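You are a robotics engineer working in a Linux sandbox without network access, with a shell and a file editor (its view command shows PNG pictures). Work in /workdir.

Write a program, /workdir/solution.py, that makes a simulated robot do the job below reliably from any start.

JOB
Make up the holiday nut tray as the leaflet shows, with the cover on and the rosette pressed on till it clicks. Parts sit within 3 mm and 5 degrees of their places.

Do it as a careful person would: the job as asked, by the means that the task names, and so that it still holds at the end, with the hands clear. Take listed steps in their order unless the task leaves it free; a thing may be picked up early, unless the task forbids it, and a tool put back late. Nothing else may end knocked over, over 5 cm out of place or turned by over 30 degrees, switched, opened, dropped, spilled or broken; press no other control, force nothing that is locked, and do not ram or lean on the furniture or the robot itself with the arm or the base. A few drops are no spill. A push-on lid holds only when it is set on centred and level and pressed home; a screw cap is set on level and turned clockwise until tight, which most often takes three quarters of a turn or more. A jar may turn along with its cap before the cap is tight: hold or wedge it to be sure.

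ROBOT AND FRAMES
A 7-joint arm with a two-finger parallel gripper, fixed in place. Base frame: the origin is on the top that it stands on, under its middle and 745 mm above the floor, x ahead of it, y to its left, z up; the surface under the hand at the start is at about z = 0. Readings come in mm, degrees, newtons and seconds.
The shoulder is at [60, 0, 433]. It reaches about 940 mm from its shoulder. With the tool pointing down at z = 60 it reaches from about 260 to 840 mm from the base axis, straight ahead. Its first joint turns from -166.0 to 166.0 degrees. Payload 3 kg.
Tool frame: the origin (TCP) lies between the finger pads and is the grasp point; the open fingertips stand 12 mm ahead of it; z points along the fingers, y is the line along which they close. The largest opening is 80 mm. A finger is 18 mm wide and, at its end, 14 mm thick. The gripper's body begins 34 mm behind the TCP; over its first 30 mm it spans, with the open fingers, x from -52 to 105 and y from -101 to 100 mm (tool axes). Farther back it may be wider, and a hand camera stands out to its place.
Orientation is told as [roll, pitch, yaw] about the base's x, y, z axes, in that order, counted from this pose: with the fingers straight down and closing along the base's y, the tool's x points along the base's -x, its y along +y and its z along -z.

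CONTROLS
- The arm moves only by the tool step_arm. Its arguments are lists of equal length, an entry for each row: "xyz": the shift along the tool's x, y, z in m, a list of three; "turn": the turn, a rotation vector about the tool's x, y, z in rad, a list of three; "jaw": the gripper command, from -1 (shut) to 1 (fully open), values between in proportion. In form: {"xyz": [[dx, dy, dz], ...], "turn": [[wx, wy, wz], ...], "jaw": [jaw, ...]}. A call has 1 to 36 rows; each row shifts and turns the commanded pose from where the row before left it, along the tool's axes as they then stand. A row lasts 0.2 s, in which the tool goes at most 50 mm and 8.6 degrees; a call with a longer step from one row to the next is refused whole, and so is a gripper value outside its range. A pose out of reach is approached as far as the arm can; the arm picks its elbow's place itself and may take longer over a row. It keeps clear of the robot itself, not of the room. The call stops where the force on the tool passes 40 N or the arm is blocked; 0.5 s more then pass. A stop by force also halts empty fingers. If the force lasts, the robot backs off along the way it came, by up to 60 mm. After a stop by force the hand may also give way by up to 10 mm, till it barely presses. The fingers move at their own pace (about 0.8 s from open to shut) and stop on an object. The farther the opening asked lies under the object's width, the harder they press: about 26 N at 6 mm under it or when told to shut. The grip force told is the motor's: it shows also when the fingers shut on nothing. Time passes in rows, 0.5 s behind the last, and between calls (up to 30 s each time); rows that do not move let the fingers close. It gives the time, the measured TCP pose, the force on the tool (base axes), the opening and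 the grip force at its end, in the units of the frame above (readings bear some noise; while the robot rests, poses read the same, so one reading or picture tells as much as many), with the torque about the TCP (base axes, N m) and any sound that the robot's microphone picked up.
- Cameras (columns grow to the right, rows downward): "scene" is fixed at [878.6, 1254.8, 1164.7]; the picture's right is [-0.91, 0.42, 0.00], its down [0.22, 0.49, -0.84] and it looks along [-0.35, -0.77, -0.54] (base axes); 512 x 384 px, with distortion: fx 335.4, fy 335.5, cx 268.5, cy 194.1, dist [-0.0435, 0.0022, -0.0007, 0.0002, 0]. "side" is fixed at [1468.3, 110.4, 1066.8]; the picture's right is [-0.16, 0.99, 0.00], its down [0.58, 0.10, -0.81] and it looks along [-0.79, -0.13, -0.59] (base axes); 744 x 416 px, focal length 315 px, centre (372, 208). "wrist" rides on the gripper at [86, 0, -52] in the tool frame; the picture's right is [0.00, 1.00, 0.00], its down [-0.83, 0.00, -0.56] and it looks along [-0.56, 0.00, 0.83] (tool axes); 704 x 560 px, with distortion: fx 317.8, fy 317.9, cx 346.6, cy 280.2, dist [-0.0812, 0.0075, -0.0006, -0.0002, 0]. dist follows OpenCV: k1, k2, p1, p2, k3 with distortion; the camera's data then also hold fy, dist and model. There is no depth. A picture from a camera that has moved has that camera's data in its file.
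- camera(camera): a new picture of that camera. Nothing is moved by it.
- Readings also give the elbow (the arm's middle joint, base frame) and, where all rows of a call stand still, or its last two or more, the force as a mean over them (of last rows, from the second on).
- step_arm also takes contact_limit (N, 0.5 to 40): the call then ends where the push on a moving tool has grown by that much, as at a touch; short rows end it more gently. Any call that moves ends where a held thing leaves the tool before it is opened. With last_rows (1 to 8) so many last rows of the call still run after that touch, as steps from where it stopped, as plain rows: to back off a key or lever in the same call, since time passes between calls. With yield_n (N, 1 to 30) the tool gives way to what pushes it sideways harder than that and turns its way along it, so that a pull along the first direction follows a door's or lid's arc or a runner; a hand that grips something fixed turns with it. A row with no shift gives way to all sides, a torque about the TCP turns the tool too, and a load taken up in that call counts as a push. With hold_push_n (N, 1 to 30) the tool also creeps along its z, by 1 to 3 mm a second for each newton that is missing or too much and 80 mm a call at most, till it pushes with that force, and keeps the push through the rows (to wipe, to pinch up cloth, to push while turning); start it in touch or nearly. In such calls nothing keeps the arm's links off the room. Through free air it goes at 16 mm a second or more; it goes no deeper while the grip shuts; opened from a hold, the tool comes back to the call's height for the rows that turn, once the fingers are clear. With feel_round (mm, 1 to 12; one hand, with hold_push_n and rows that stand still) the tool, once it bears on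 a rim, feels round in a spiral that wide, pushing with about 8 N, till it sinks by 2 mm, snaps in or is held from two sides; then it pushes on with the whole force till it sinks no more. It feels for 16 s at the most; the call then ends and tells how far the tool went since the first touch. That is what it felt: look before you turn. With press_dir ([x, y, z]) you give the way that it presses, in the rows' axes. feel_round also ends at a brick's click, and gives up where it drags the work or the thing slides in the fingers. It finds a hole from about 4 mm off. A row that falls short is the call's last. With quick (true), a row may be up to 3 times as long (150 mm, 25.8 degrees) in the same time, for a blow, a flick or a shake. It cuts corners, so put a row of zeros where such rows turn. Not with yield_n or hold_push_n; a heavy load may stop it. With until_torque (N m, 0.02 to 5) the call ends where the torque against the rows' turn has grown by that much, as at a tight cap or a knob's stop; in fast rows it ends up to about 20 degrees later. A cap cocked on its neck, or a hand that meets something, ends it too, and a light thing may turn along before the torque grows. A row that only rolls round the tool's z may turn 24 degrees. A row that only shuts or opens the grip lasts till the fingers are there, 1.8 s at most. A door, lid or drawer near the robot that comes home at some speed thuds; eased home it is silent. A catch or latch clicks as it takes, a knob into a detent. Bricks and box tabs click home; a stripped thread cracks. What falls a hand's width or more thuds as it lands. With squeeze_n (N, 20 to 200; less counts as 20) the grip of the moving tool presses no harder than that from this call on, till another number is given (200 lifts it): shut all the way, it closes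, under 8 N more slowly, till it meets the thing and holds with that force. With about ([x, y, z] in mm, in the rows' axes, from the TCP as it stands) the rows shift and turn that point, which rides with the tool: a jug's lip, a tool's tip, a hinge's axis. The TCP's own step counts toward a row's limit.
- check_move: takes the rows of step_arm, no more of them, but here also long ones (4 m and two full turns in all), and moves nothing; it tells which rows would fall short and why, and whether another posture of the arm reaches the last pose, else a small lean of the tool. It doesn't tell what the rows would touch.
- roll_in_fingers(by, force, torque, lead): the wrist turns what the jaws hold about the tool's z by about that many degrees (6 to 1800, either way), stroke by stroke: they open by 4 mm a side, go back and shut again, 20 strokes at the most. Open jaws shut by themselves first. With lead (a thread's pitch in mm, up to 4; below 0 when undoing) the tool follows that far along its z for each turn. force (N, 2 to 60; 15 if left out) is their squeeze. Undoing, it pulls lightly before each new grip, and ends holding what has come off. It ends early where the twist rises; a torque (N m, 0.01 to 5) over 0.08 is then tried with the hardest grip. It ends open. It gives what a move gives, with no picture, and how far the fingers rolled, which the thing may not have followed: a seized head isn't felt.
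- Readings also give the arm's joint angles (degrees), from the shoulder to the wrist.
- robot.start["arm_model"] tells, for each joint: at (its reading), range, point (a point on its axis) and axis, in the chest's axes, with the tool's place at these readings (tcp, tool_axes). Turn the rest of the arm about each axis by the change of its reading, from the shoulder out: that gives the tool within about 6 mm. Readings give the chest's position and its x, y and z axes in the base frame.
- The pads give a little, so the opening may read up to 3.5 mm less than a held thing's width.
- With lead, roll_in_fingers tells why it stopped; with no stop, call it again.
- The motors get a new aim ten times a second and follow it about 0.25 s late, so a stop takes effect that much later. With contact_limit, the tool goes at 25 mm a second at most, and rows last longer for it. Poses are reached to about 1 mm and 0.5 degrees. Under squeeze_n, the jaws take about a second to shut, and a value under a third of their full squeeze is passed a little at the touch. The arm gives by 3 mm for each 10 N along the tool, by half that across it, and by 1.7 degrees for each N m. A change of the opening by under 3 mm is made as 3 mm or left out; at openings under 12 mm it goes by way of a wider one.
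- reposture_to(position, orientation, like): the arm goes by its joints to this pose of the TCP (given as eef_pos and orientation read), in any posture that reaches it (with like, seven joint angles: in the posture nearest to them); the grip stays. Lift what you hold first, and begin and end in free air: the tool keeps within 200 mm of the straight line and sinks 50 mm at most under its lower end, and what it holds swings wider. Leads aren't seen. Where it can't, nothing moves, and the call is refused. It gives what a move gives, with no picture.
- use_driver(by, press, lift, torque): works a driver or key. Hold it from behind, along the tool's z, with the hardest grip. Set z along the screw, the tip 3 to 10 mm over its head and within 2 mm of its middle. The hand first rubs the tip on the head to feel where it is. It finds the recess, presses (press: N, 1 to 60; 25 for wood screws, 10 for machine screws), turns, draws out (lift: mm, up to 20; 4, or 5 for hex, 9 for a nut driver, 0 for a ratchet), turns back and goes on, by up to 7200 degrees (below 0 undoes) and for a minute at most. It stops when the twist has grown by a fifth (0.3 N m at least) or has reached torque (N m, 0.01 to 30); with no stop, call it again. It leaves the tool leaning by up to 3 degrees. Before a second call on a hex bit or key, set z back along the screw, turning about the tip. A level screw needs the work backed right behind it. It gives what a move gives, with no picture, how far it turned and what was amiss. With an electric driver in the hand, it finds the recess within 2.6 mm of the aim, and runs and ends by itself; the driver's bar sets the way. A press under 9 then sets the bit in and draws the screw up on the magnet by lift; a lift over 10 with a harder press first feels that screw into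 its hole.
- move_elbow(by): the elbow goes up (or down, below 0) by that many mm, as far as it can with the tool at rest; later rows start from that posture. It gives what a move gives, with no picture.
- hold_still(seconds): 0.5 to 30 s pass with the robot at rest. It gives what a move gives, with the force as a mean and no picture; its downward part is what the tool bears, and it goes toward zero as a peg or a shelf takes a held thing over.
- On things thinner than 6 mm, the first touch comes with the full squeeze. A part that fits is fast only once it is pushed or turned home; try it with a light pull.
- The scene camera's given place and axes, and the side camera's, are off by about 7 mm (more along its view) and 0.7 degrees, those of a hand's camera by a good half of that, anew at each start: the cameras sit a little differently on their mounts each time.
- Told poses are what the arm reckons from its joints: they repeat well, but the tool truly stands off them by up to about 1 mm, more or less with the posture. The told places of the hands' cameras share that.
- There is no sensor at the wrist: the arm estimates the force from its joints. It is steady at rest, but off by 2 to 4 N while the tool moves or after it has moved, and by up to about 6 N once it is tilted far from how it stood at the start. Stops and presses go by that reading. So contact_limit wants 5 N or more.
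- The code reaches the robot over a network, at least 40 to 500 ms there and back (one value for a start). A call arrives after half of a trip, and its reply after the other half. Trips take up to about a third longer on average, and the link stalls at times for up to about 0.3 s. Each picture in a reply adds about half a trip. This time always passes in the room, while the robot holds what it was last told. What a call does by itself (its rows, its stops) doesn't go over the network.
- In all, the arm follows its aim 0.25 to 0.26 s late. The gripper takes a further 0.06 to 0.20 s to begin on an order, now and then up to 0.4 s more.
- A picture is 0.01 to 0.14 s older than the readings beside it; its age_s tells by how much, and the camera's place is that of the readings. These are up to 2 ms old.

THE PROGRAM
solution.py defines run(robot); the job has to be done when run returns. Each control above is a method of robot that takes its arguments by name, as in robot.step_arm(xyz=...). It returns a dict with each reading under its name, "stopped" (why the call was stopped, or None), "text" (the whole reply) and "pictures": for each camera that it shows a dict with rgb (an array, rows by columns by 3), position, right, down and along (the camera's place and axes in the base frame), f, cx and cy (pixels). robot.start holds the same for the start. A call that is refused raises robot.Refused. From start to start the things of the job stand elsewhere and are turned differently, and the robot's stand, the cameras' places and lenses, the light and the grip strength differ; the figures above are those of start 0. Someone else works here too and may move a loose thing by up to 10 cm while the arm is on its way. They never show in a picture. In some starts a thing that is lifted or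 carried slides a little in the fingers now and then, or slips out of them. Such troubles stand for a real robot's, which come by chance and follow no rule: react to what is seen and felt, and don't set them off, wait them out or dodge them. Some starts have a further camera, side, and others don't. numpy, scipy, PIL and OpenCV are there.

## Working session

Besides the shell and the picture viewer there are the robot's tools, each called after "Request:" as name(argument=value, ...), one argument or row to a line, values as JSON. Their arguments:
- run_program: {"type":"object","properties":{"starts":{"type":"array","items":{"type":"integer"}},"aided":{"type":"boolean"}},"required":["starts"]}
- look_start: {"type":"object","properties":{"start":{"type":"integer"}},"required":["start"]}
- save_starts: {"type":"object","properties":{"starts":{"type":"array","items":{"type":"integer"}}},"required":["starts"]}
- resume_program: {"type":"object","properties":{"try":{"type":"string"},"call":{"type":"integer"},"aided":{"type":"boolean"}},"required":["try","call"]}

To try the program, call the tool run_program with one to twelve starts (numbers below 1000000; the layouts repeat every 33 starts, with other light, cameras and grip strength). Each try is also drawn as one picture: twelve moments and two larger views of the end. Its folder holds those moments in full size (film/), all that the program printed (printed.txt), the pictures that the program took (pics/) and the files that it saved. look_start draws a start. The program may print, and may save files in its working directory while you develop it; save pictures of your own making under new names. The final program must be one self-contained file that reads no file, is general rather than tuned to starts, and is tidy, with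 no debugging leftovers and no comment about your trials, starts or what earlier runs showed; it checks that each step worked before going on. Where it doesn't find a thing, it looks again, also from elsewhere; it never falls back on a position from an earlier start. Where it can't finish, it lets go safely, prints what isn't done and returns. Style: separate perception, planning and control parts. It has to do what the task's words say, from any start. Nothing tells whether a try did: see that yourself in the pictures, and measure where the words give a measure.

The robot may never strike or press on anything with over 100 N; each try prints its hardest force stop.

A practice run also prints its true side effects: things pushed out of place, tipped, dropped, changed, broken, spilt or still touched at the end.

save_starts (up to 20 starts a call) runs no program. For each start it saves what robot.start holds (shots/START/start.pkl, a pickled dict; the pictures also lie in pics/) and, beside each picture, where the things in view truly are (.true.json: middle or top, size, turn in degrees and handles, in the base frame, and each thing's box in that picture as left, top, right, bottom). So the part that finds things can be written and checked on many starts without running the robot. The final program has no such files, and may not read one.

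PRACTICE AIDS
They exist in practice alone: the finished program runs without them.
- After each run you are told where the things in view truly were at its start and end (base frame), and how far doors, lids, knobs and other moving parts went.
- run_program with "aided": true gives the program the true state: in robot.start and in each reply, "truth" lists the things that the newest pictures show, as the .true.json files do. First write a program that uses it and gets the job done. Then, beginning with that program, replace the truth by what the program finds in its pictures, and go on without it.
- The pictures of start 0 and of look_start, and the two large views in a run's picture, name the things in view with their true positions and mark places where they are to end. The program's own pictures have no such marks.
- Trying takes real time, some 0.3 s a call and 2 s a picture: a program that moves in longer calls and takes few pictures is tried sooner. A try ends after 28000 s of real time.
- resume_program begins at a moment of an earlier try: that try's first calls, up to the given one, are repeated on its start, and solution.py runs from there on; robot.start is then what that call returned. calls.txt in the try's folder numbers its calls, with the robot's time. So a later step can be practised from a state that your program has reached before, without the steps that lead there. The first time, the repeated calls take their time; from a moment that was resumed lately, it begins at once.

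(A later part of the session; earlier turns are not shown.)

Request:
run_program(
  starts=[1085,1092,1099,1106,1113,1120],
)

```text
start 1085: the program ran to its end; ended at 714 s after 409 calls; force stops 0; side effects: none; picture: runs/054_start1085/film.png
truly, at the start (base frame, mm): marble tray middle [462.0, 36.0, 18.0], turned 138.0 degrees; long divider middle [605.0, 159.0, 19.0], turned -45.0 degrees; short divider middle [381.0, -115.0, 19.0], turned -45.0 degrees; long divider middle [578.0, 132.0, 19.0], turned -45.0 degrees; short divider middle [354.0, -142.0, 19.0], turned -45.0 degrees; hazelnut cup middle [696.0, 265.0, 27.0], turned -74.0 degrees; chickpea cup middle [664.0, 429.0, 24.0], turned -48.0 degrees; pistachio cup middle [728.0, 119.0, 27.0], turned 62.0 degrees; raisin cup middle [506.0, 272.0, 24.0], turned 36.0 degrees; turkish delight cup middle [873.0, 252.0, 27.0], turned 97.0 degrees; raisin cup middle [816.0, 166.0, 25.0], turned 67.0 degrees; pistachio cup middle [788.0, 328.0, 27.0], turned 138.0 degrees; chickpea cup middle [655.0, 182.0, 27.0], turned -92.0 degrees; hazelnut cup middle [611.0, 349.0, 27.0], turned -103.0 degrees; tray cover middle [223.0, -223.0, 42.0], turned -135.0 degrees; rosette middle [268.0, -29.0, 19.0], turned -135.0 degrees
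truly, at the end (base frame, mm): marble tray middle [463.0, 36.0, 18.0], turned 138.0 degrees; long divider middle [443.0, 15.0, 25.0], turned -42.0 degrees; short divider middle [439.0, 58.0, 25.0], turned -132.0 degrees; long divider middle [482.0, 58.0, 25.0], turned -42.0 degrees; short divider middle [487.0, 15.0, 25.0], turned 48.0 degrees; hazelnut cup middle [473.0, -49.0, 33.0], turned -105.0 degrees; chickpea cup middle [500.0, 79.0, 33.0], turned 126.0 degrees; pistachio cup middle [377.0, 37.0, 33.0], turned 59.0 degrees; raisin cup middle [511.0, -5.0, 33.0], turned 2.0 degrees; turkish delight cup middle [463.0, 36.0, 33.0], turned -5.0 degrees; raisin cup middle [415.0, 79.0, 33.0], turned 17.0 degrees; pistachio cup middle [548.0, 36.0, 33.0], turned 165.0 degrees; chickpea cup middle [424.0, -6.0, 33.0], turned -114.0 degrees; hazelnut cup middle [454.0, 122.0, 33.0], turned -115.0 degrees; tray cover middle [463.0, 36.0, 48.0], turned -42.0 degrees; rosette middle [463.0, 36.0, 85.0], turned -117.0 degrees
Setback: the fingers did not close on the blue cup.
The tray is made up.

start 1092: the program ran to its end; ended at 701 s after 404 calls; force stops 0; side effects: none; picture: runs/054_start1092/film.png
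truly, at the start (base frame, mm): marble tray middle [500.0, 56.0, 18.0], turned -137.0 degrees; long divider middle [641.0, 194.0, 19.0], turned -45.0 degrees; short divider middle [416.0, -80.0, 19.0], turned -45.0 degrees; long divider middle [614.0, 167.0, 19.0], turned -45.0 degrees; short divider middle [390.0, -107.0, 19.0], turned -45.0 degrees; hazelnut cup middle [742.0, 320.0, 27.0], turned -37.0 degrees; chickpea cup middle [690.0, 385.0, 27.0], turned -94.0 degrees; pistachio cup middle [536.0, 305.0, 23.0], turned 38.0 degrees; raisin cup middle [634.0, 313.0, 27.0], turned 169.0 degrees; turkish delight cup middle [825.0, 354.0, 27.0], turned 162.0 degrees; raisin cup middle [840.0, 221.0, 27.0], turned -169.0 degrees; pistachio cup middle [786.0, 159.0, 27.0], turned -168.0 degrees; chickpea cup middle [690.0, 243.0, 27.0], turned -135.0 degrees; hazelnut cup middle [575.0, 502.0, 19.0], turned -112.0 degrees; tray cover middle [259.0, -188.0, 42.0], turned -135.0 degrees; rosette middle [303.0, 6.0, 19.0], turned -135.0 degrees
truly, at the end (base frame, mm): marble tray middle [500.0, 56.0, 18.0], turned -137.0 degrees; long divider middle [519.0, 35.0, 25.0], turned 43.0 degrees; short divider middle [476.0, 34.0, 25.0], turned -47.0 degrees; long divider middle [480.0, 77.0, 25.0], turned -137.0 degrees; short divider middle [523.0, 78.0, 25.0], turned -47.0 degrees; hazelnut cup middle [413.0, 55.0, 33.0], turned -54.0 degrees; chickpea cup middle [461.0, 98.0, 33.0], turned -101.0 degrees; pistachio cup middle [491.0, -28.0, 33.0], turned -1.0 degrees; raisin cup middle [547.0, 99.0, 33.0], turned 152.0 degrees; turkish delight cup middle [499.0, 57.0, 33.0], turned 54.0 degrees; raisin cup middle [452.0, 13.0, 33.0], turned 124.0 degrees; pistachio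 cup middle [509.0, 140.0, 33.0], turned -166.0 degrees; chickpea cup middle [537.0, 15.0, 33.0], turned -152.0 degrees; hazelnut cup middle [586.0, 58.0, 33.0], turned -150.0 degrees; tray cover middle [498.0, 56.0, 48.0], turned -137.0 degrees; rosette middle [498.0, 56.0, 85.0], turned -132.0 degrees
The tray is made up.

start 1099: the program ran to its end; ended at 748 s after 416 calls; force stops 0; side effects: none; picture: runs/054_start1099/film.png
truly, at the start (base frame, mm): marble tray middle [496.0, 10.0, 18.0], turned -135.0 degrees; long divider middle [605.0, 159.0, 19.0], turned -45.0 degrees; short divider middle [381.0, -115.0, 19.0], turned -45.0 degrees; long divider middle [578.0, 132.0, 19.0], turned -45.0 degrees; short divider middle [354.0, -142.0, 19.0], turned -45.0 degrees; hazelnut cup middle [711.0, 265.0, 27.0], turned -135.0 degrees; chickpea cup middle [708.0, 381.0, 27.0], turned -135.0 degrees; pistachio cup middle [706.0, 132.0, 27.0], turned 15.0 degrees; raisin cup middle [638.0, 207.0, 27.0], turned 15.0 degrees; turkish delight cup middle [829.0, 284.0, 27.0], turned -179.0 degrees; raisin cup middle [757.0, 202.0, 27.0], turned 58.0 degrees; pistachio cup middle [768.0, 321.0, 27.0], turned -135.0 degrees; chickpea cup middle [668.0, 316.0, 27.0], turned -142.0 degrees; hazelnut cup middle [560.0, 396.0, 19.0], turned -54.0 degrees; tray cover middle [223.0, -223.0, 42.0], turned -135.0 degrees; rosette middle [269.0, -18.0, 19.0], turned 146.0 degrees
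truly, at the end (base frame, mm): marble tray middle [496.0, 10.0, 18.0], turned -135.0 degrees; long divider middle [517.0, -10.0, 25.0], turned -135.0 degrees; short divider middle [474.0, -13.0, 25.0], turned -45.0 degrees; long divider middle [476.0, 31.0, 25.0], turned -135.0 degrees; short divider middle [519.0, 34.0, 25.0], turned -45.0 degrees; hazelnut cup middle [410.0, 6.0, 33.0], turned -160.0 degrees; chickpea cup middle [457.0, 50.0, 33.0], turned -150.0 degrees; pistachio cup middle [491.0, -75.0, 33.0], turned -10.0 degrees; raisin cup middle [450.0, -34.0, 33.0], turned -10.0 degrees; turkish delight cup middle [496.0, 10.0, 33.0], turned 86.0 degrees; raisin cup middle [541.0, 56.0, 33.0], turned 63.0 degrees; pistachio cup middle [501.0, 95.0, 33.0], turned -148.0 degrees; chickpea cup middle [536.0, -29.0, 33.0], turned -179.0 degrees; hazelnut cup middle [582.0, 15.0, 33.0], turned -88.0 degrees; tray cover middle [497.0, 10.0, 48.0], turned -135.0 degrees; rosette middle [497.0, 10.0, 85.0], turned 150.0 degrees
The tray is made up.

start 1106: the program ran to its end; ended at 712 s after 417 calls; force stops 0; side effects: none; picture: runs/054_start1106/film.png
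truly, at the start (base frame, mm): marble tray middle [438.0, 51.0, 18.0], turned -56.0 degrees; long divider middle [605.0, 158.0, 19.0], turned -45.0 degrees; short divider middle [381.0, -115.0, 19.0], turned -45.0 degrees; long divider middle [578.0, 132.0, 19.0], turned -45.0 degrees; short divider middle [354.0, -142.0, 19.0], turned -45.0 degrees; hazelnut cup middle [711.0, 264.0, 27.0], turned -135.0 degrees; chickpea cup middle [684.0, 359.0, 27.0], turned 56.0 degrees; pistachio cup middle [690.0, 139.0, 27.0], turned 50.0 degrees; raisin cup middle [544.0, 300.0, 25.0], turned 89.0 degrees; turkish delight cup middle [846.0, 289.0, 27.0], turned -75.0 degrees; raisin cup middle [746.0, 189.0, 27.0], turned 30.0 degrees; pistachio cup middle [779.0, 338.0, 27.0], turned -109.0 degrees; chickpea cup middle [614.0, 229.0, 27.0], turned 112.0 degrees; hazelnut cup middle [475.0, 467.0, 19.0], turned 76.0 degrees; tray cover middle [223.0, -223.0, 42.0], turned -135.0 degrees; rosette middle [246.0, 8.0, 14.0], turned -14.0 degrees
truly, at the end (base frame, mm): marble tray middle [439.0, 51.0, 18.0], turned -56.0 degrees; long divider middle [462.0, 67.0, 25.0], turned -56.0 degrees; short divider middle [457.0, 25.0, 25.0], turned -146.0 degrees; long divider middle [415.0, 35.0, 25.0], turned -56.0 degrees; short divider middle [421.0, 78.0, 25.0], turned 34.0 degrees; hazelnut cup middle [449.0, 134.0, 33.0], turned -138.0 degrees; chickpea cup middle [486.0, 84.0, 33.0], turned 40.0 degrees; pistachio cup middle [521.0, 30.0, 33.0], turned 45.0 degrees; raisin cup middle [402.0, 105.0, 33.0], turned 72.0 degrees; turkish delight cup middle [438.0, 51.0, 33.0], turned 179.0 degrees; raisin cup middle [475.0, -1.0, 33.0], turned 15.0 degrees; pistachio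 cup middle [355.0, 71.0, 33.0], turned -86.0 degrees; chickpea cup middle [391.0, 19.0, 33.0], turned 97.0 degrees; hazelnut cup middle [428.0, -34.0, 33.0], turned 20.0 degrees; tray cover middle [439.0, 51.0, 48.0], turned -56.0 degrees; rosette middle [439.0, 51.0, 85.0], turned -42.0 degrees
The tray is made up.

start 1113: the program ran to its end; ended at 705 s after 416 calls; force stops 0; side effects: none; picture: runs/054_start1113/film.png
truly, at the start (base frame, mm): marble tray middle [468.0, 85.0, 18.0], turned -133.0 degrees; long divider middle [605.0, 229.0, 19.0], turned -45.0 degrees; short divider middle [381.0, -44.0, 19.0], turned -45.0 degrees; long divider middle [578.0, 202.0, 19.0], turned -45.0 degrees; short divider middle [354.0, -71.0, 19.0], turned -45.0 degrees; hazelnut cup middle [711.0, 335.0, 27.0], turned -135.0 degrees; chickpea cup middle [656.0, 494.0, 23.0], turned 38.0 degrees; pistachio cup middle [735.0, 184.0, 27.0], turned 133.0 degrees; raisin cup middle [729.0, 455.0, 27.0], turned -111.0 degrees; turkish delight cup middle [828.0, 332.0, 27.0], turned -135.0 degrees; raisin cup middle [771.0, 275.0, 27.0], turned -135.0 degrees; pistachio cup middle [768.0, 392.0, 27.0], turned -135.0 degrees; chickpea cup middle [676.0, 256.0, 27.0], turned 137.0 degrees; hazelnut cup middle [630.0, 427.0, 27.0], turned 134.0 degrees; tray cover middle [223.0, -153.0, 42.0], turned -135.0 degrees; rosette middle [233.0, 64.0, 14.0], turned 17.0 degrees
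truly, at the end (base frame, mm): marble tray middle [468.0, 85.0, 18.0], turned -133.0 degrees; long divider middle [489.0, 65.0, 25.0], turned 47.0 degrees; short divider middle [446.0, 61.0, 25.0], turned -43.0 degrees; long divider middle [447.0, 104.0, 25.0], turned -133.0 degrees; short divider middle [489.0, 108.0, 25.0], turned -43.0 degrees; hazelnut cup middle [382.0, 77.0, 33.0], turned -148.0 degrees; chickpea cup middle [427.0, 124.0, 33.0], turned 35.0 degrees; pistachio cup middle [466.0, 0.0, 33.0], turned 120.0 degrees; raisin cup middle [425.0, 39.0, 33.0], turned -172.0 degrees; turkish delight cup middle [468.0, 86.0, 33.0], turned 130.0 degrees; raisin cup middle [512.0, 132.0, 33.0], turned -98.0 degrees; pistachio cup middle [470.0, 171.0, 33.0], turned -167.0 degrees; chickpea cup middle [510.0, 47.0, 33.0], turned 124.0 degrees; hazelnut cup middle [552.0, 92.0, 33.0], turned 111.0 degrees; tray cover middle [469.0, 85.0, 48.0], turned -133.0 degrees; rosette middle [469.0, 85.0, 85.0], turned -30.0 degrees
The tray is made up.

start 1120: the program ran to its end; ended at 864 s after 411 calls; force stops 0; side effects: none; picture: runs/054_start1120/film.png
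truly, at the start (base frame, mm): marble tray middle [339.0, -302.0, 18.0], turned 177.0 degrees; long divider middle [540.0, -316.0, 19.0], turned -90.0 degrees; short divider middle [188.0, -351.0, 19.0], turned -90.0 degrees; long divider middle [502.0, -316.0, 19.0], turned -90.0 degrees; short divider middle [150.0, -351.0, 19.0], turned -90.0 degrees; hazelnut cup middle [690.0, -316.0, 27.0], turned 180.0 degrees; chickpea cup middle [774.0, -214.0, 27.0], turned 11.0 degrees; pistachio cup middle [763.0, -299.0, 27.0], turned -7.0 degrees; raisin cup middle [607.0, -215.0, 27.0], turned -93.0 degrees; turkish delight cup middle [773.0, -444.0, 27.0], turned 143.0 degrees; raisin cup middle [603.0, -447.0, 27.0], turned 157.0 degrees; pistachio cup middle [780.0, -367.0, 27.0], turned 103.0 degrees; chickpea cup middle [595.0, -311.0, 27.0], turned -35.0 degrees; hazelnut cup middle [677.0, -77.0, 19.0], turned 158.0 degrees; tray cover middle [0.0, -316.0, 42.0], turned 180.0 degrees; rosette middle [157.0, -193.0, 19.0], turned -44.0 degrees
truly, at the end (base frame, mm): marble tray middle [339.0, -302.0, 18.0], turned 177.0 degrees; long divider middle [341.0, -274.0, 25.0], turned 177.0 degrees; short divider middle [307.0, -301.0, 25.0], turned -93.0 degrees; long divider middle [337.0, -331.0, 25.0], turned -3.0 degrees; short divider middle [371.0, -304.0, 25.0], turned -93.0 degrees; hazelnut cup middle [400.0, -362.0, 33.0], turned 157.0 degrees; chickpea cup middle [341.0, -245.0, 33.0], turned 9.0 degrees; pistachio cup middle [272.0, -356.0, 33.0], turned -41.0 degrees; raisin cup middle [403.0, -307.0, 33.0], turned -116.0 degrees; turkish delight cup middle [339.0, -302.0, 33.0], turned 60.0 degrees; raisin cup middle [276.0, -298.0, 33.0],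 turned 123.0 degrees; pistachio cup middle [407.0, -250.0, 33.0], turned 61.0 degrees; chickpea cup middle [337.0, -359.0, 33.0], turned -58.0 degrees; hazelnut cup middle [278.0, -241.0, 33.0], turned 125.0 degrees; tray cover middle [340.0, -302.0, 48.0], turned 177.0 degrees; rosette middle [340.0, -302.0, 85.0], turned -27.0 degrees
Setback: the blue cup caught on the way into its place.
The tray is made up.
```

```bash
cd /workdir && ./judge <<'E'
1085 463 36 138 | 443 15 25 -42 439 58 25 -132 482 58 25 -42 487 15 25 48 | 473 -49 33 500 79 33 377 37 33 511 -5 33 463 36 33 415 79 33 548 36 33 424 -6 33 454 122 33 | 463 36 48 -42 | 463 36 85
1092 500 56 -137 | 519 35 25 43 476 34 25 -47 480 77 25 -137 523 78 25 -47 | 413 55 33 461 98 33 491 -28 33 547 99 33 499 57 33 452 13 33 509 140 33 537 15 33 586 58 33 | 498 56 48 -137 | 498 56 85
1099 496 10 -135 | 517 -10 25 -135 474 -13 25 -45 476 31 25 -135 519 34 25 -45 | 410 6 33 457 50 33 491 -75 33 450 -34 33 496 10 33 541 56 33 501 95 33 536 -29 33 582 15 33 | 497 10 48 -135 | 497 10 85
1106 439 51 -56 | 462 67 25 -56 457 25 25 -146 415 35 25 -56 421 78 25 34 | 449 134 33 486 84 33 521 30 33 402 105 33 438 51 33 475 -1 33 355 71 33 391 19 33 428 -34 33 | 439 51 48 -56 | 439 51 85
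1113 468 85 -133 | 489 65 25 47 446 61 25 -43 447 104 25 -133 489 108 25 -43 | 382 77 33 427 124 33 466 0 33 425 39 33 468 86 33 512 132 33 470 171 33 510 47 33 552 92 33 | 469 85 48 -133 | 469 85 85
1120 339 -302 177 | 341 -274 25 177 307 -301 25 -93 337 -331 25 -3 371 -304 25 -93 | 400 -362 33 341 -245 33 272 -356 33 403 -307 33 339 -302 33 276 -298 33 407 -250 33 337 -359 33 278 -241 33 | 340 -302 48 177 | 340 -302 85
E
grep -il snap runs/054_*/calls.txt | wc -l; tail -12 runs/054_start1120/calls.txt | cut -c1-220
```

```text
1085 OK worst 1.9 mm (W), 0 deg
1092 OK worst 2.0 mm (C), 0 deg
1099 OK worst 1.5 mm (W), 0 deg
1106 OK worst 2.4 mm (R), 0 deg
1113 OK worst 1.6 mm (R), 0 deg
1120 OK worst 1.9 mm (G), 0 deg
0
400 845.0 s step_arm
401 845.5 s camera
402 847.5 s step_arm
403 850.5 s step_arm
404 855.0 s step_arm
405 856.3 s step_arm
406 858.4 s step_arm
407 858.9 s check_move
408 860.8 s step_arm
409 861.2 s camera
410 862.8 s step_arm
411 864.2 s step_arm
```

View /workdir/runs/054_start1120/film.png

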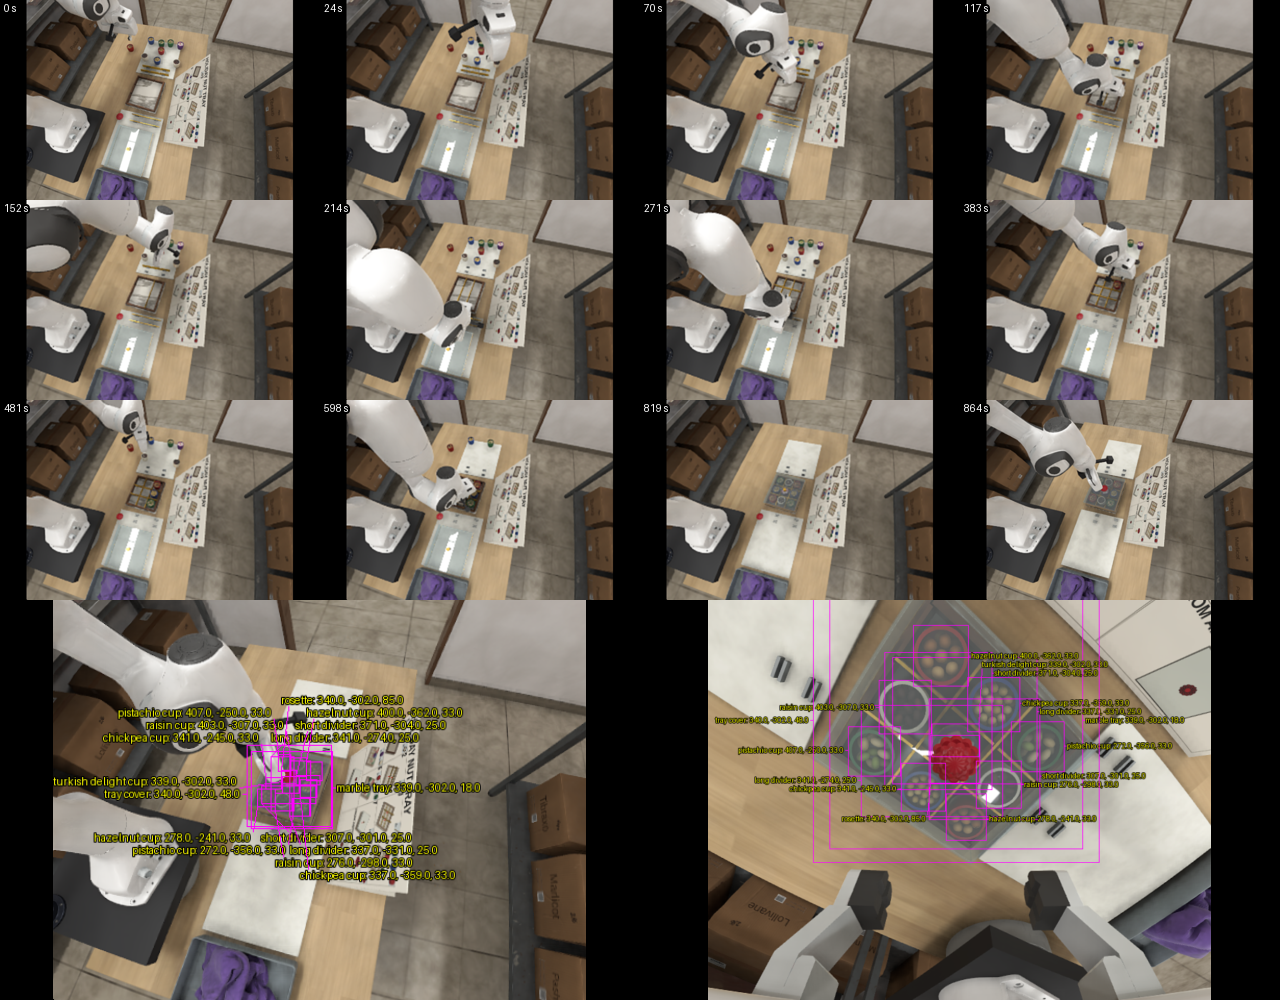

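Request:
run_program(
  starts=[1127,1134,1141,1148,1155,1162],
)

```text
start 1127: the program ran to its end; ended at 732 s after 390 calls; force stops 1, the hardest at 40 N; side effects: none; picture: runs/055_start1127/film.png
truly, at the start (base frame, mm): marble tray middle [488.0, 23.0, 18.0], turned 45.0 degrees; long divider middle [605.0, 159.0, 19.0], turned -45.0 degrees; short divider middle [381.0, -115.0, 19.0], turned -45.0 degrees; long divider middle [578.0, 132.0, 19.0], turned -45.0 degrees; short divider middle [354.0, -142.0, 19.0], turned -45.0 degrees; hazelnut cup middle [673.0, 316.0, 27.0], turned 16.0 degrees; chickpea cup middle [708.0, 381.0, 27.0], turned -135.0 degrees; pistachio cup middle [715.0, 148.0, 27.0], turned -135.0 degrees; raisin cup middle [502.0, 268.0, 24.0], turned 152.0 degrees; turkish delight cup middle [828.0, 261.0, 27.0], turned -135.0 degrees; raisin cup middle [771.0, 205.0, 27.0], turned -135.0 degrees; pistachio cup middle [778.0, 332.0, 27.0], turned -118.0 degrees; chickpea cup middle [655.0, 208.0, 27.0], turned -135.0 degrees; hazelnut cup middle [487.0, 419.0, 19.0], turned -128.0 degrees; tray cover middle [223.0, -223.0, 42.0], turned -135.0 degrees; rosette middle [259.0, -24.0, 19.0], turned -60.0 degrees
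truly, at the end (base frame, mm): marble tray middle [488.0, 23.0, 18.0], turned 45.0 degrees; long divider middle [508.0, 2.0, 25.0], turned 45.0 degrees; short divider middle [466.0, 0.0, 25.0], turned -45.0 degrees; long divider middle [468.0, 43.0, 25.0], turned -135.0 degrees; short divider middle [511.0, 46.0, 25.0], turned -45.0 degrees; hazelnut cup middle [574.0, 28.0, 33.0], turned -9.0 degrees; chickpea cup middle [528.0, -18.0, 33.0], turned -165.0 degrees; pistachio cup middle [483.0, -63.0, 33.0], turned -160.0 degrees; raisin cup middle [533.0, 68.0, 33.0], turned 97.0 degrees; turkish delight cup middle [489.0, 23.0, 33.0], turned -150.0 degrees; raisin cup middle [444.0, -22.0, 33.0], turned -150.0 degrees; pistachio cup middle [494.0, 108.0, 33.0], turned -133.0 degrees; chickpea cup middle [448.0, 64.0, 33.0], turned -130.0 degrees; hazelnut cup middle [403.0, 19.0, 33.0], turned -173.0 degrees; tray cover middle [489.0, 23.0, 48.0], turned -135.0 degrees; rosette middle [489.0, 23.0, 85.0], turned -54.0 degrees
The tray is made up.

start 1134: the program ran to its end; ended at 676 s after 402 calls; force stops 0; side effects: none; picture: runs/055_start1134/film.png
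truly, at the start (base frame, mm): marble tray middle [481.0, 24.0, 18.0], turned -135.0 degrees; long divider middle [605.0, 158.0, 19.0], turned -45.0 degrees; short divider middle [381.0, -115.0, 19.0], turned -45.0 degrees; long divider middle [578.0, 132.0, 19.0], turned -45.0 degrees; short divider middle [354.0, -142.0, 19.0], turned -45.0 degrees; hazelnut cup middle [813.0, 264.0, 27.0], turned -98.0 degrees; chickpea cup middle [668.0, 339.0, 27.0], turned -149.0 degrees; pistachio cup middle [753.0, 136.0, 27.0], turned -131.0 degrees; raisin cup middle [564.0, 301.0, 27.0], turned 149.0 degrees; turkish delight cup middle [732.0, 387.0, 27.0], turned -164.0 degrees; raisin cup middle [771.0, 204.0, 27.0], turned -135.0 degrees; pistachio cup middle [768.0, 321.0, 27.0], turned -135.0 degrees; chickpea cup middle [617.0, 250.0, 27.0], turned -111.0 degrees; hazelnut cup middle [564.0, 455.0, 19.0], turned 12.0 degrees; tray cover middle [223.0, -223.0, 42.0], turned -135.0 degrees; rosette middle [268.0, -29.0, 19.0], turned -135.0 degrees
truly, at the end (base frame, mm): marble tray middle [481.0, 24.0, 18.0], turned -135.0 degrees; long divider middle [502.0, 3.0, 25.0], turned 45.0 degrees; short divider middle [459.0, 1.0, 25.0], turned -45.0 degrees; long divider middle [461.0, 44.0, 25.0], turned -135.0 degrees; short divider middle [504.0, 46.0, 25.0], turned -45.0 degrees; hazelnut cup middle [395.0, 19.0, 33.0], turned -22.0 degrees; chickpea cup middle [441.0, 64.0, 33.0], turned -163.0 degrees; pistachio cup middle [478.0, -61.0, 33.0], turned -156.0 degrees; raisin cup middle [526.0, 68.0, 33.0], turned 125.0 degrees; turkish delight cup middle [481.0, 23.0, 33.0], turned -169.0 degrees; raisin cup middle [438.0, -22.0, 33.0], turned -140.0 degrees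; pistachio cup middle [485.0, 109.0, 33.0], turned -140.0 degrees; chickpea cup middle [522.0, -16.0, 33.0], turned -126.0 degrees; hazelnut cup middle [567.0, 29.0, 33.0], turned -24.0 degrees; tray cover middle [482.0, 24.0, 48.0], turned -134.0 degrees; rosette middle [482.0, 24.0, 85.0], turned -119.0 degrees
The tray is made up.

start 1141: the program ran to its end; ended at 926 s after 432 calls; force stops 0; side effects: none; picture: runs/055_start1141/film.png
truly, at the start (base frame, mm): marble tray middle [253.0, -174.0, 18.0], turned -134.0 degrees; long divider middle [393.0, -54.0, 19.0], turned -45.0 degrees; short divider middle [169.0, -327.0, 19.0], turned -45.0 degrees; long divider middle [366.0, -81.0, 19.0], turned -45.0 degrees; short divider middle [142.0, -354.0, 19.0], turned -45.0 degrees; hazelnut cup middle [499.0, 52.0, 27.0], turned -135.0 degrees; chickpea cup middle [460.0, 193.0, 27.0], turned 151.0 degrees; pistachio cup middle [489.0, -81.0, 27.0], turned 121.0 degrees; raisin cup middle [359.0, 45.0, 27.0], turned -61.0 degrees; turkish delight cup middle [634.0, 60.0, 27.0], turned -148.0 degrees; raisin cup middle [569.0, 26.0, 27.0], turned -62.0 degrees; pistachio cup middle [536.0, 143.0, 27.0], turned 96.0 degrees; chickpea cup middle [445.0, 11.0, 27.0], turned 132.0 degrees; hazelnut cup middle [345.0, 200.0, 19.0], turned 91.0 degrees; tray cover middle [11.0, -436.0, 42.0], turned -135.0 degrees; rosette middle [2.0, -236.0, 14.0], turned 45.0 degrees
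truly, at the end (base frame, mm): marble tray middle [271.0, -192.0, 18.0], turned -134.0 degrees; long divider middle [292.0, -212.0, 25.0], turned -134.0 degrees; short divider middle [249.0, -215.0, 25.0], turned -44.0 degrees; long divider middle [251.0, -172.0, 25.0], turned -134.0 degrees; short divider middle [294.0, -169.0, 25.0], turned -44.0 degrees; hazelnut cup middle [184.0, -197.0, 33.0], turned 150.0 degrees; chickpea cup middle [312.0, -232.0, 33.0], turned 87.0 degrees; pistachio cup middle [274.0, -107.0, 33.0], turned 107.0 degrees; raisin cup middle [226.0, -237.0, 33.0], turned -127.0 degrees; turkish delight cup middle [271.0, -192.0, 33.0], turned 158.0 degrees; raisin cup middle [315.0, -145.0, 33.0], turned -96.0 degrees; pistachio cup middle [267.0, -278.0, 33.0], turned 22.0 degrees; chickpea cup middle [230.0, -150.0, 33.0], turned 108.0 degrees; hazelnut cup middle [356.0, -186.0, 33.0], turned 27.0 degrees; tray cover middle [271.0, -193.0, 48.0], turned -134.0 degrees; rosette middle [271.0, -193.0, 85.0], turned 97.0 degrees
The tray is made up.

start 1148: the program ran to its end; ended at 823 s after 400 calls; force stops 0; side effects: none; picture: runs/055_start1148/film.png
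truly, at the start (base frame, mm): marble tray middle [474.0, 15.0, 18.0], turned -137.0 degrees; long divider middle [605.0, 158.0, 19.0], turned -45.0 degrees; short divider middle [381.0, -115.0, 19.0], turned -45.0 degrees; long divider middle [578.0, 132.0, 19.0], turned -45.0 degrees; short divider middle [354.0, -142.0, 19.0], turned -45.0 degrees; hazelnut cup middle [719.0, 240.0, 27.0], turned 68.0 degrees; chickpea cup middle [561.0, 391.0, 19.0], turned -123.0 degrees; pistachio cup middle [716.0, 127.0, 27.0], turned -47.0 degrees; raisin cup middle [611.0, 264.0, 27.0], turned -162.0 degrees; turkish delight cup middle [858.0, 233.0, 27.0], turned 102.0 degrees; raisin cup middle [816.0, 157.0, 24.0], turned 6.0 degrees; pistachio cup middle [768.0, 321.0, 27.0], turned -135.0 degrees; chickpea cup middle [655.0, 208.0, 27.0], turned -135.0 degrees; hazelnut cup middle [690.0, 396.0, 27.0], turned -97.0 degrees; tray cover middle [223.0, -223.0, 42.0], turned -135.0 degrees; rosette middle [257.0, -42.0, 19.0], turned 50.0 degrees
truly, at the end (base frame, mm): marble tray middle [474.0, 15.0, 18.0], turned -137.0 degrees; long divider middle [493.0, -6.0, 25.0], turned 43.0 degrees; short divider middle [450.0, -7.0, 25.0], turned -47.0 degrees; long divider middle [454.0, 37.0, 25.0], turned -137.0 degrees; short divider middle [497.0, 37.0, 25.0], turned -47.0 degrees; hazelnut cup middle [559.0, 17.0, 33.0], turned 52.0 degrees; chickpea cup middle [513.0, -27.0, 33.0], turned -159.0 degrees; pistachio cup middle [465.0, -70.0, 33.0], turned -64.0 degrees; raisin cup middle [521.0, 59.0, 33.0], turned -180.0 degrees; turkish delight cup middle [473.0, 15.0, 33.0], turned 15.0 degrees; raisin cup middle [426.0, -28.0, 33.0], turned -32.0 degrees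; pistachio cup middle [482.0, 100.0, 33.0], turned -142.0 degrees; chickpea cup middle [435.0, 57.0, 33.0], turned -142.0 degrees; hazelnut cup middle [388.0, 14.0, 33.0], turned -124.0 degrees; tray cover middle [473.0, 16.0, 48.0], turned -137.0 degrees; rosette middle [473.0, 16.0, 85.0], turned 62.0 degrees
The tray is made up.

start 1155: the program ran to its end; ended at 803 s after 445 calls; force stops 0; side effects: none; picture: runs/055_start1155/film.png
truly, at the start (base frame, mm): marble tray middle [460.0, 94.0, 18.0], turned -137.0 degrees; long divider middle [605.0, 229.0, 19.0], turned -45.0 degrees; short divider middle [381.0, -44.0, 19.0], turned -45.0 degrees; long divider middle [578.0, 202.0, 19.0], turned -45.0 degrees; short divider middle [354.0, -71.0, 19.0], turned -45.0 degrees; hazelnut cup middle [711.0, 335.0, 27.0], turned -135.0 degrees; chickpea cup middle [660.0, 413.0, 27.0], turned 52.0 degrees; pistachio cup middle [712.0, 482.0, 27.0], turned -148.0 degrees; raisin cup middle [550.0, 378.0, 25.0], turned -52.0 degrees; turkish delight cup middle [822.0, 345.0, 27.0], turned -90.0 degrees; raisin cup middle [795.0, 246.0, 27.0], turned 144.0 degrees; pistachio cup middle [768.0, 392.0, 27.0], turned -135.0 degrees; chickpea cup middle [615.0, 321.0, 27.0], turned -171.0 degrees; hazelnut cup middle [601.0, 493.0, 19.0], turned 143.0 degrees; tray cover middle [267.0, -204.0, 42.0], turned 133.0 degrees; rosette middle [280.0, 57.0, 19.0], turned -135.0 degrees
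truly, at the end (base frame, mm): marble tray middle [460.0, 94.0, 18.0], turned -137.0 degrees; long divider middle [480.0, 73.0, 25.0], turned 43.0 degrees; short divider middle [437.0, 72.0, 25.0], turned -47.0 degrees; long divider middle [441.0, 115.0, 25.0], turned -137.0 degrees; short divider middle [483.0, 116.0, 25.0], turned -47.0 degrees; hazelnut cup middle [375.0, 92.0, 33.0], turned -149.0 degrees; chickpea cup middle [421.0, 137.0, 33.0], turned 35.0 degrees; pistachio cup middle [451.0, 8.0, 33.0], turned -117.0 degrees; raisin cup middle [507.0, 138.0, 33.0], turned -70.0 degrees; turkish delight cup middle [461.0, 95.0, 33.0], turned -177.0 degrees; raisin cup middle [412.0, 52.0, 33.0], turned 178.0 degrees; pistachio cup middle [469.0, 179.0, 33.0], turned -162.0 degrees; chickpea cup middle [499.0, 53.0, 33.0], turned 163.0 degrees; hazelnut cup middle [547.0, 96.0, 33.0], turned 118.0 degrees; tray cover middle [460.0, 94.0, 48.0], turned -137.0 degrees; rosette middle [460.0, 94.0, 85.0], turned -131.0 degrees
Setback: the fingers met something on the way to the red cup.
Setback: the cover slipped out of the fingers.
The tray is made up.

start 1162: the program ran to its end; ended at 722 s after 405 calls; force stops 1, the hardest at 40 N; side effects: none; picture: runs/055_start1162/film.png
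truly, at the start (base frame, mm): marble tray middle [325.0, -62.0, 18.0], turned -2.0 degrees; long divider middle [316.0, 140.0, 19.0], turned 0.0 degrees; short divider middle [351.0, -212.0, 19.0], turned 0.0 degrees; long divider middle [316.0, 102.0, 19.0], turned 0.0 degrees; short divider middle [351.0, -250.0, 19.0], turned 0.0 degrees; hazelnut cup middle [262.0, 289.0, 27.0], turned 134.0 degrees; chickpea cup middle [234.0, 360.0, 27.0], turned -2.0 degrees; pistachio cup middle [401.0, 210.0, 27.0], turned -90.0 degrees; raisin cup middle [231.0, 210.0, 27.0], turned -90.0 degrees; turkish delight cup middle [467.0, 380.0, 24.0], turned 80.0 degrees; raisin cup middle [460.0, 278.0, 25.0], turned -81.0 degrees; pistachio cup middle [332.0, 403.0, 27.0], turned -29.0 degrees; chickpea cup middle [316.0, 210.0, 27.0], turned -90.0 degrees; hazelnut cup middle [103.0, 317.0, 19.0], turned -94.0 degrees; tray cover middle [316.0, -400.0, 42.0], turned -90.0 degrees; rosette middle [210.0, -231.0, 19.0], turned -90.0 degrees
truly, at the end (base frame, mm): marble tray middle [335.0, -63.0, 18.0], turned -2.0 degrees; long divider middle [336.0, -34.0, 25.0], turned -2.0 degrees; short divider middle [367.0, -64.0, 25.0], turned 88.0 degrees; long divider middle [334.0, -91.0, 25.0], turned 178.0 degrees; short divider middle [303.0, -61.0, 25.0], turned 88.0 degrees; hazelnut cup middle [398.0, -122.0, 33.0], turned 62.0 degrees; chickpea cup middle [334.0, -120.0, 33.0], turned -94.0 degrees; pistachio cup middle [402.0, -8.0, 33.0], turned -123.0 degrees; raisin cup middle [272.0, -61.0, 33.0], turned -162.0 degrees; turkish delight cup middle [335.0, -64.0, 33.0], turned 18.0 degrees; raisin cup middle [400.0, -66.0, 33.0], turned -122.0 degrees; pistachio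 cup middle [269.0, -116.0, 33.0], turned -100.0 degrees; chickpea cup middle [338.0, -6.0, 33.0], turned -132.0 degrees; hazelnut cup middle [272.0, -4.0, 33.0], turned -176.0 degrees; tray cover middle [335.0, -62.0, 48.0], turned -2.0 degrees; rosette middle [335.0, -62.0, 85.0], turned -41.0 degrees
The tray is made up.
```

```bash
cd /workdir && ./judge <<'E'
1127 488 23 45 | 508 2 25 45 466 0 25 -45 468 43 25 -135 511 46 25 -45 | 574 28 33 528 -18 33 483 -63 33 533 68 33 489 23 33 444 -22 33 494 108 33 448 64 33 403 19 33 | 489 23 48 -135 | 489 23 85
1134 481 24 -135 | 502 3 25 45 459 1 25 -45 461 44 25 -135 504 46 25 -45 | 395 19 33 441 64 33 478 -61 33 526 68 33 481 23 33 438 -22 33 485 109 33 522 -16 33 567 29 33 | 482 24 48 -134 | 482 24 85
1141 271 -192 -134 | 292 -212 25 -134 249 -215 25 -44 251 -172 25 -134 294 -169 25 -44 | 184 -197 33 312 -232 33 274 -107 33 226 -237 33 271 -192 33 315 -145 33 267 -278 33 230 -150 33 356 -186 33 | 271 -193 48 -134 | 271 -193 85
1148 474 15 -137 | 493 -6 25 43 450 -7 25 -47 454 37 25 -137 497 37 25 -47 | 559 17 33 513 -27 33 465 -70 33 521 59 33 473 15 33 426 -28 33 482 100 33 435 57 33 388 14 33 | 473 16 48 -137 | 473 16 85
1155 460 94 -137 | 480 73 25 43 437 72 25 -47 441 115 25 -137 483 116 25 -47 | 375 92 33 421 137 33 451 8 33 507 138 33 461 95 33 412 52 33 469 179 33 499 53 33 547 96 33 | 460 94 48 -137 | 460 94 85
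1162 335 -63 -2 | 336 -34 25 -2 367 -64 25 88 334 -91 25 178 303 -61 25 88 | 398 -122 33 334 -120 33 402 -8 33 272 -61 33 335 -64 33 400 -66 33 269 -116 33 338 -6 33 272 -4 33 | 335 -62 48 -2 | 335 -62 85
E
cmp solution.py dev/solution_final_d.py && cmp solution.py runs/055_start1162/solution.py && cmp solution.py runs/054_start1085/solution.py && echo same; for s in 1127 1162; do grep -n -i -E "force|stop" runs/055_start$s/calls.txt | head -5; done
```

```text
1127 OK worst 1.3 mm (W), 0 deg
1134 OK worst 2.4 mm (W), 1 deg
1141 OK worst 2.4 mm (B), 0 deg
1148 OK worst 1.4 mm (C), 0 deg
1155 OK worst 2.0 mm (W), 0 deg
1162 OK worst 1.7 mm (G), 0 deg
same
```

View /workdir/runs/055_start1155/film.png

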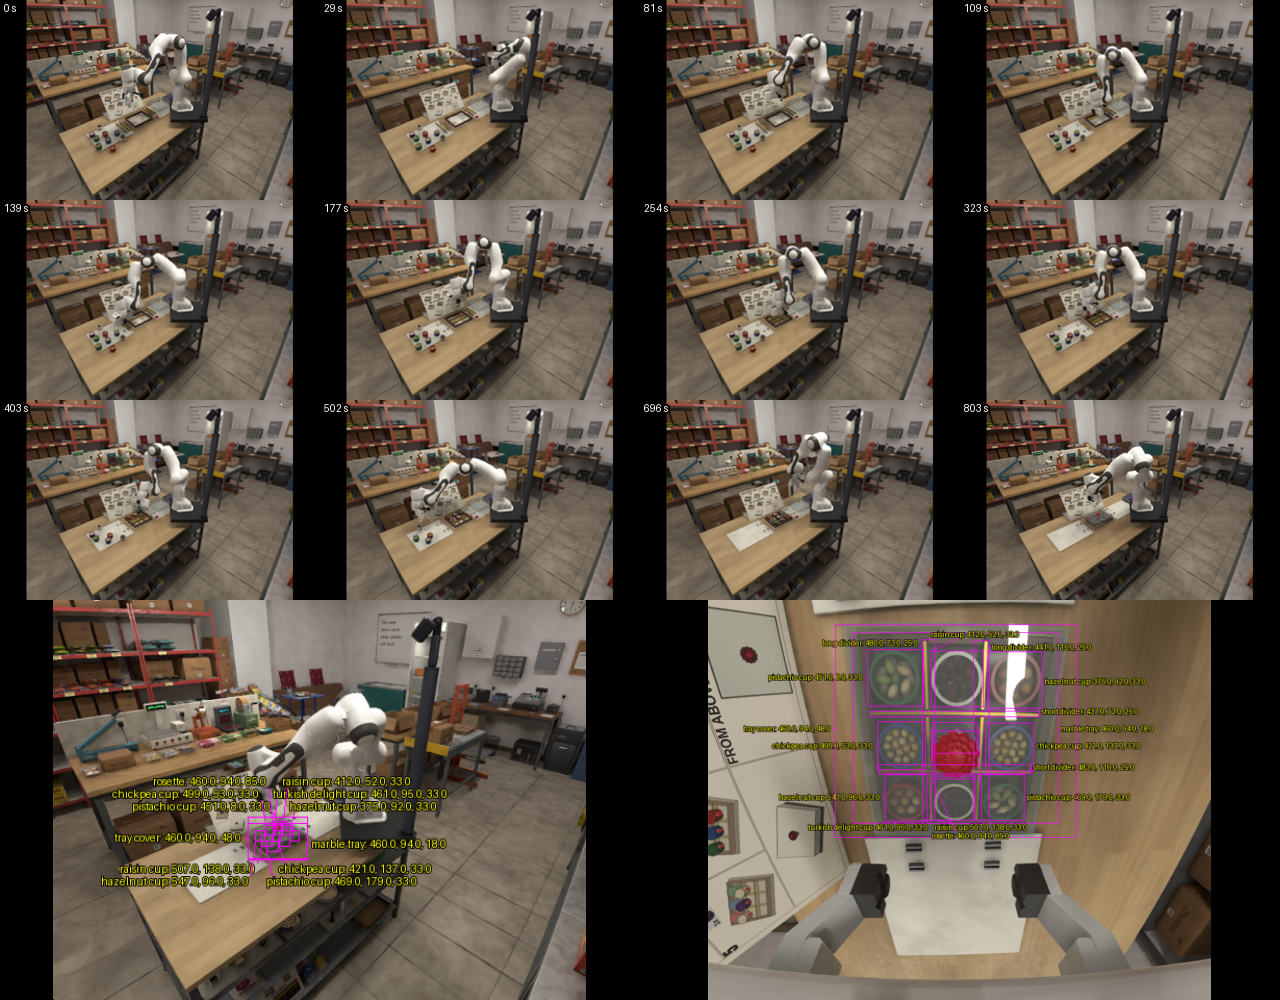

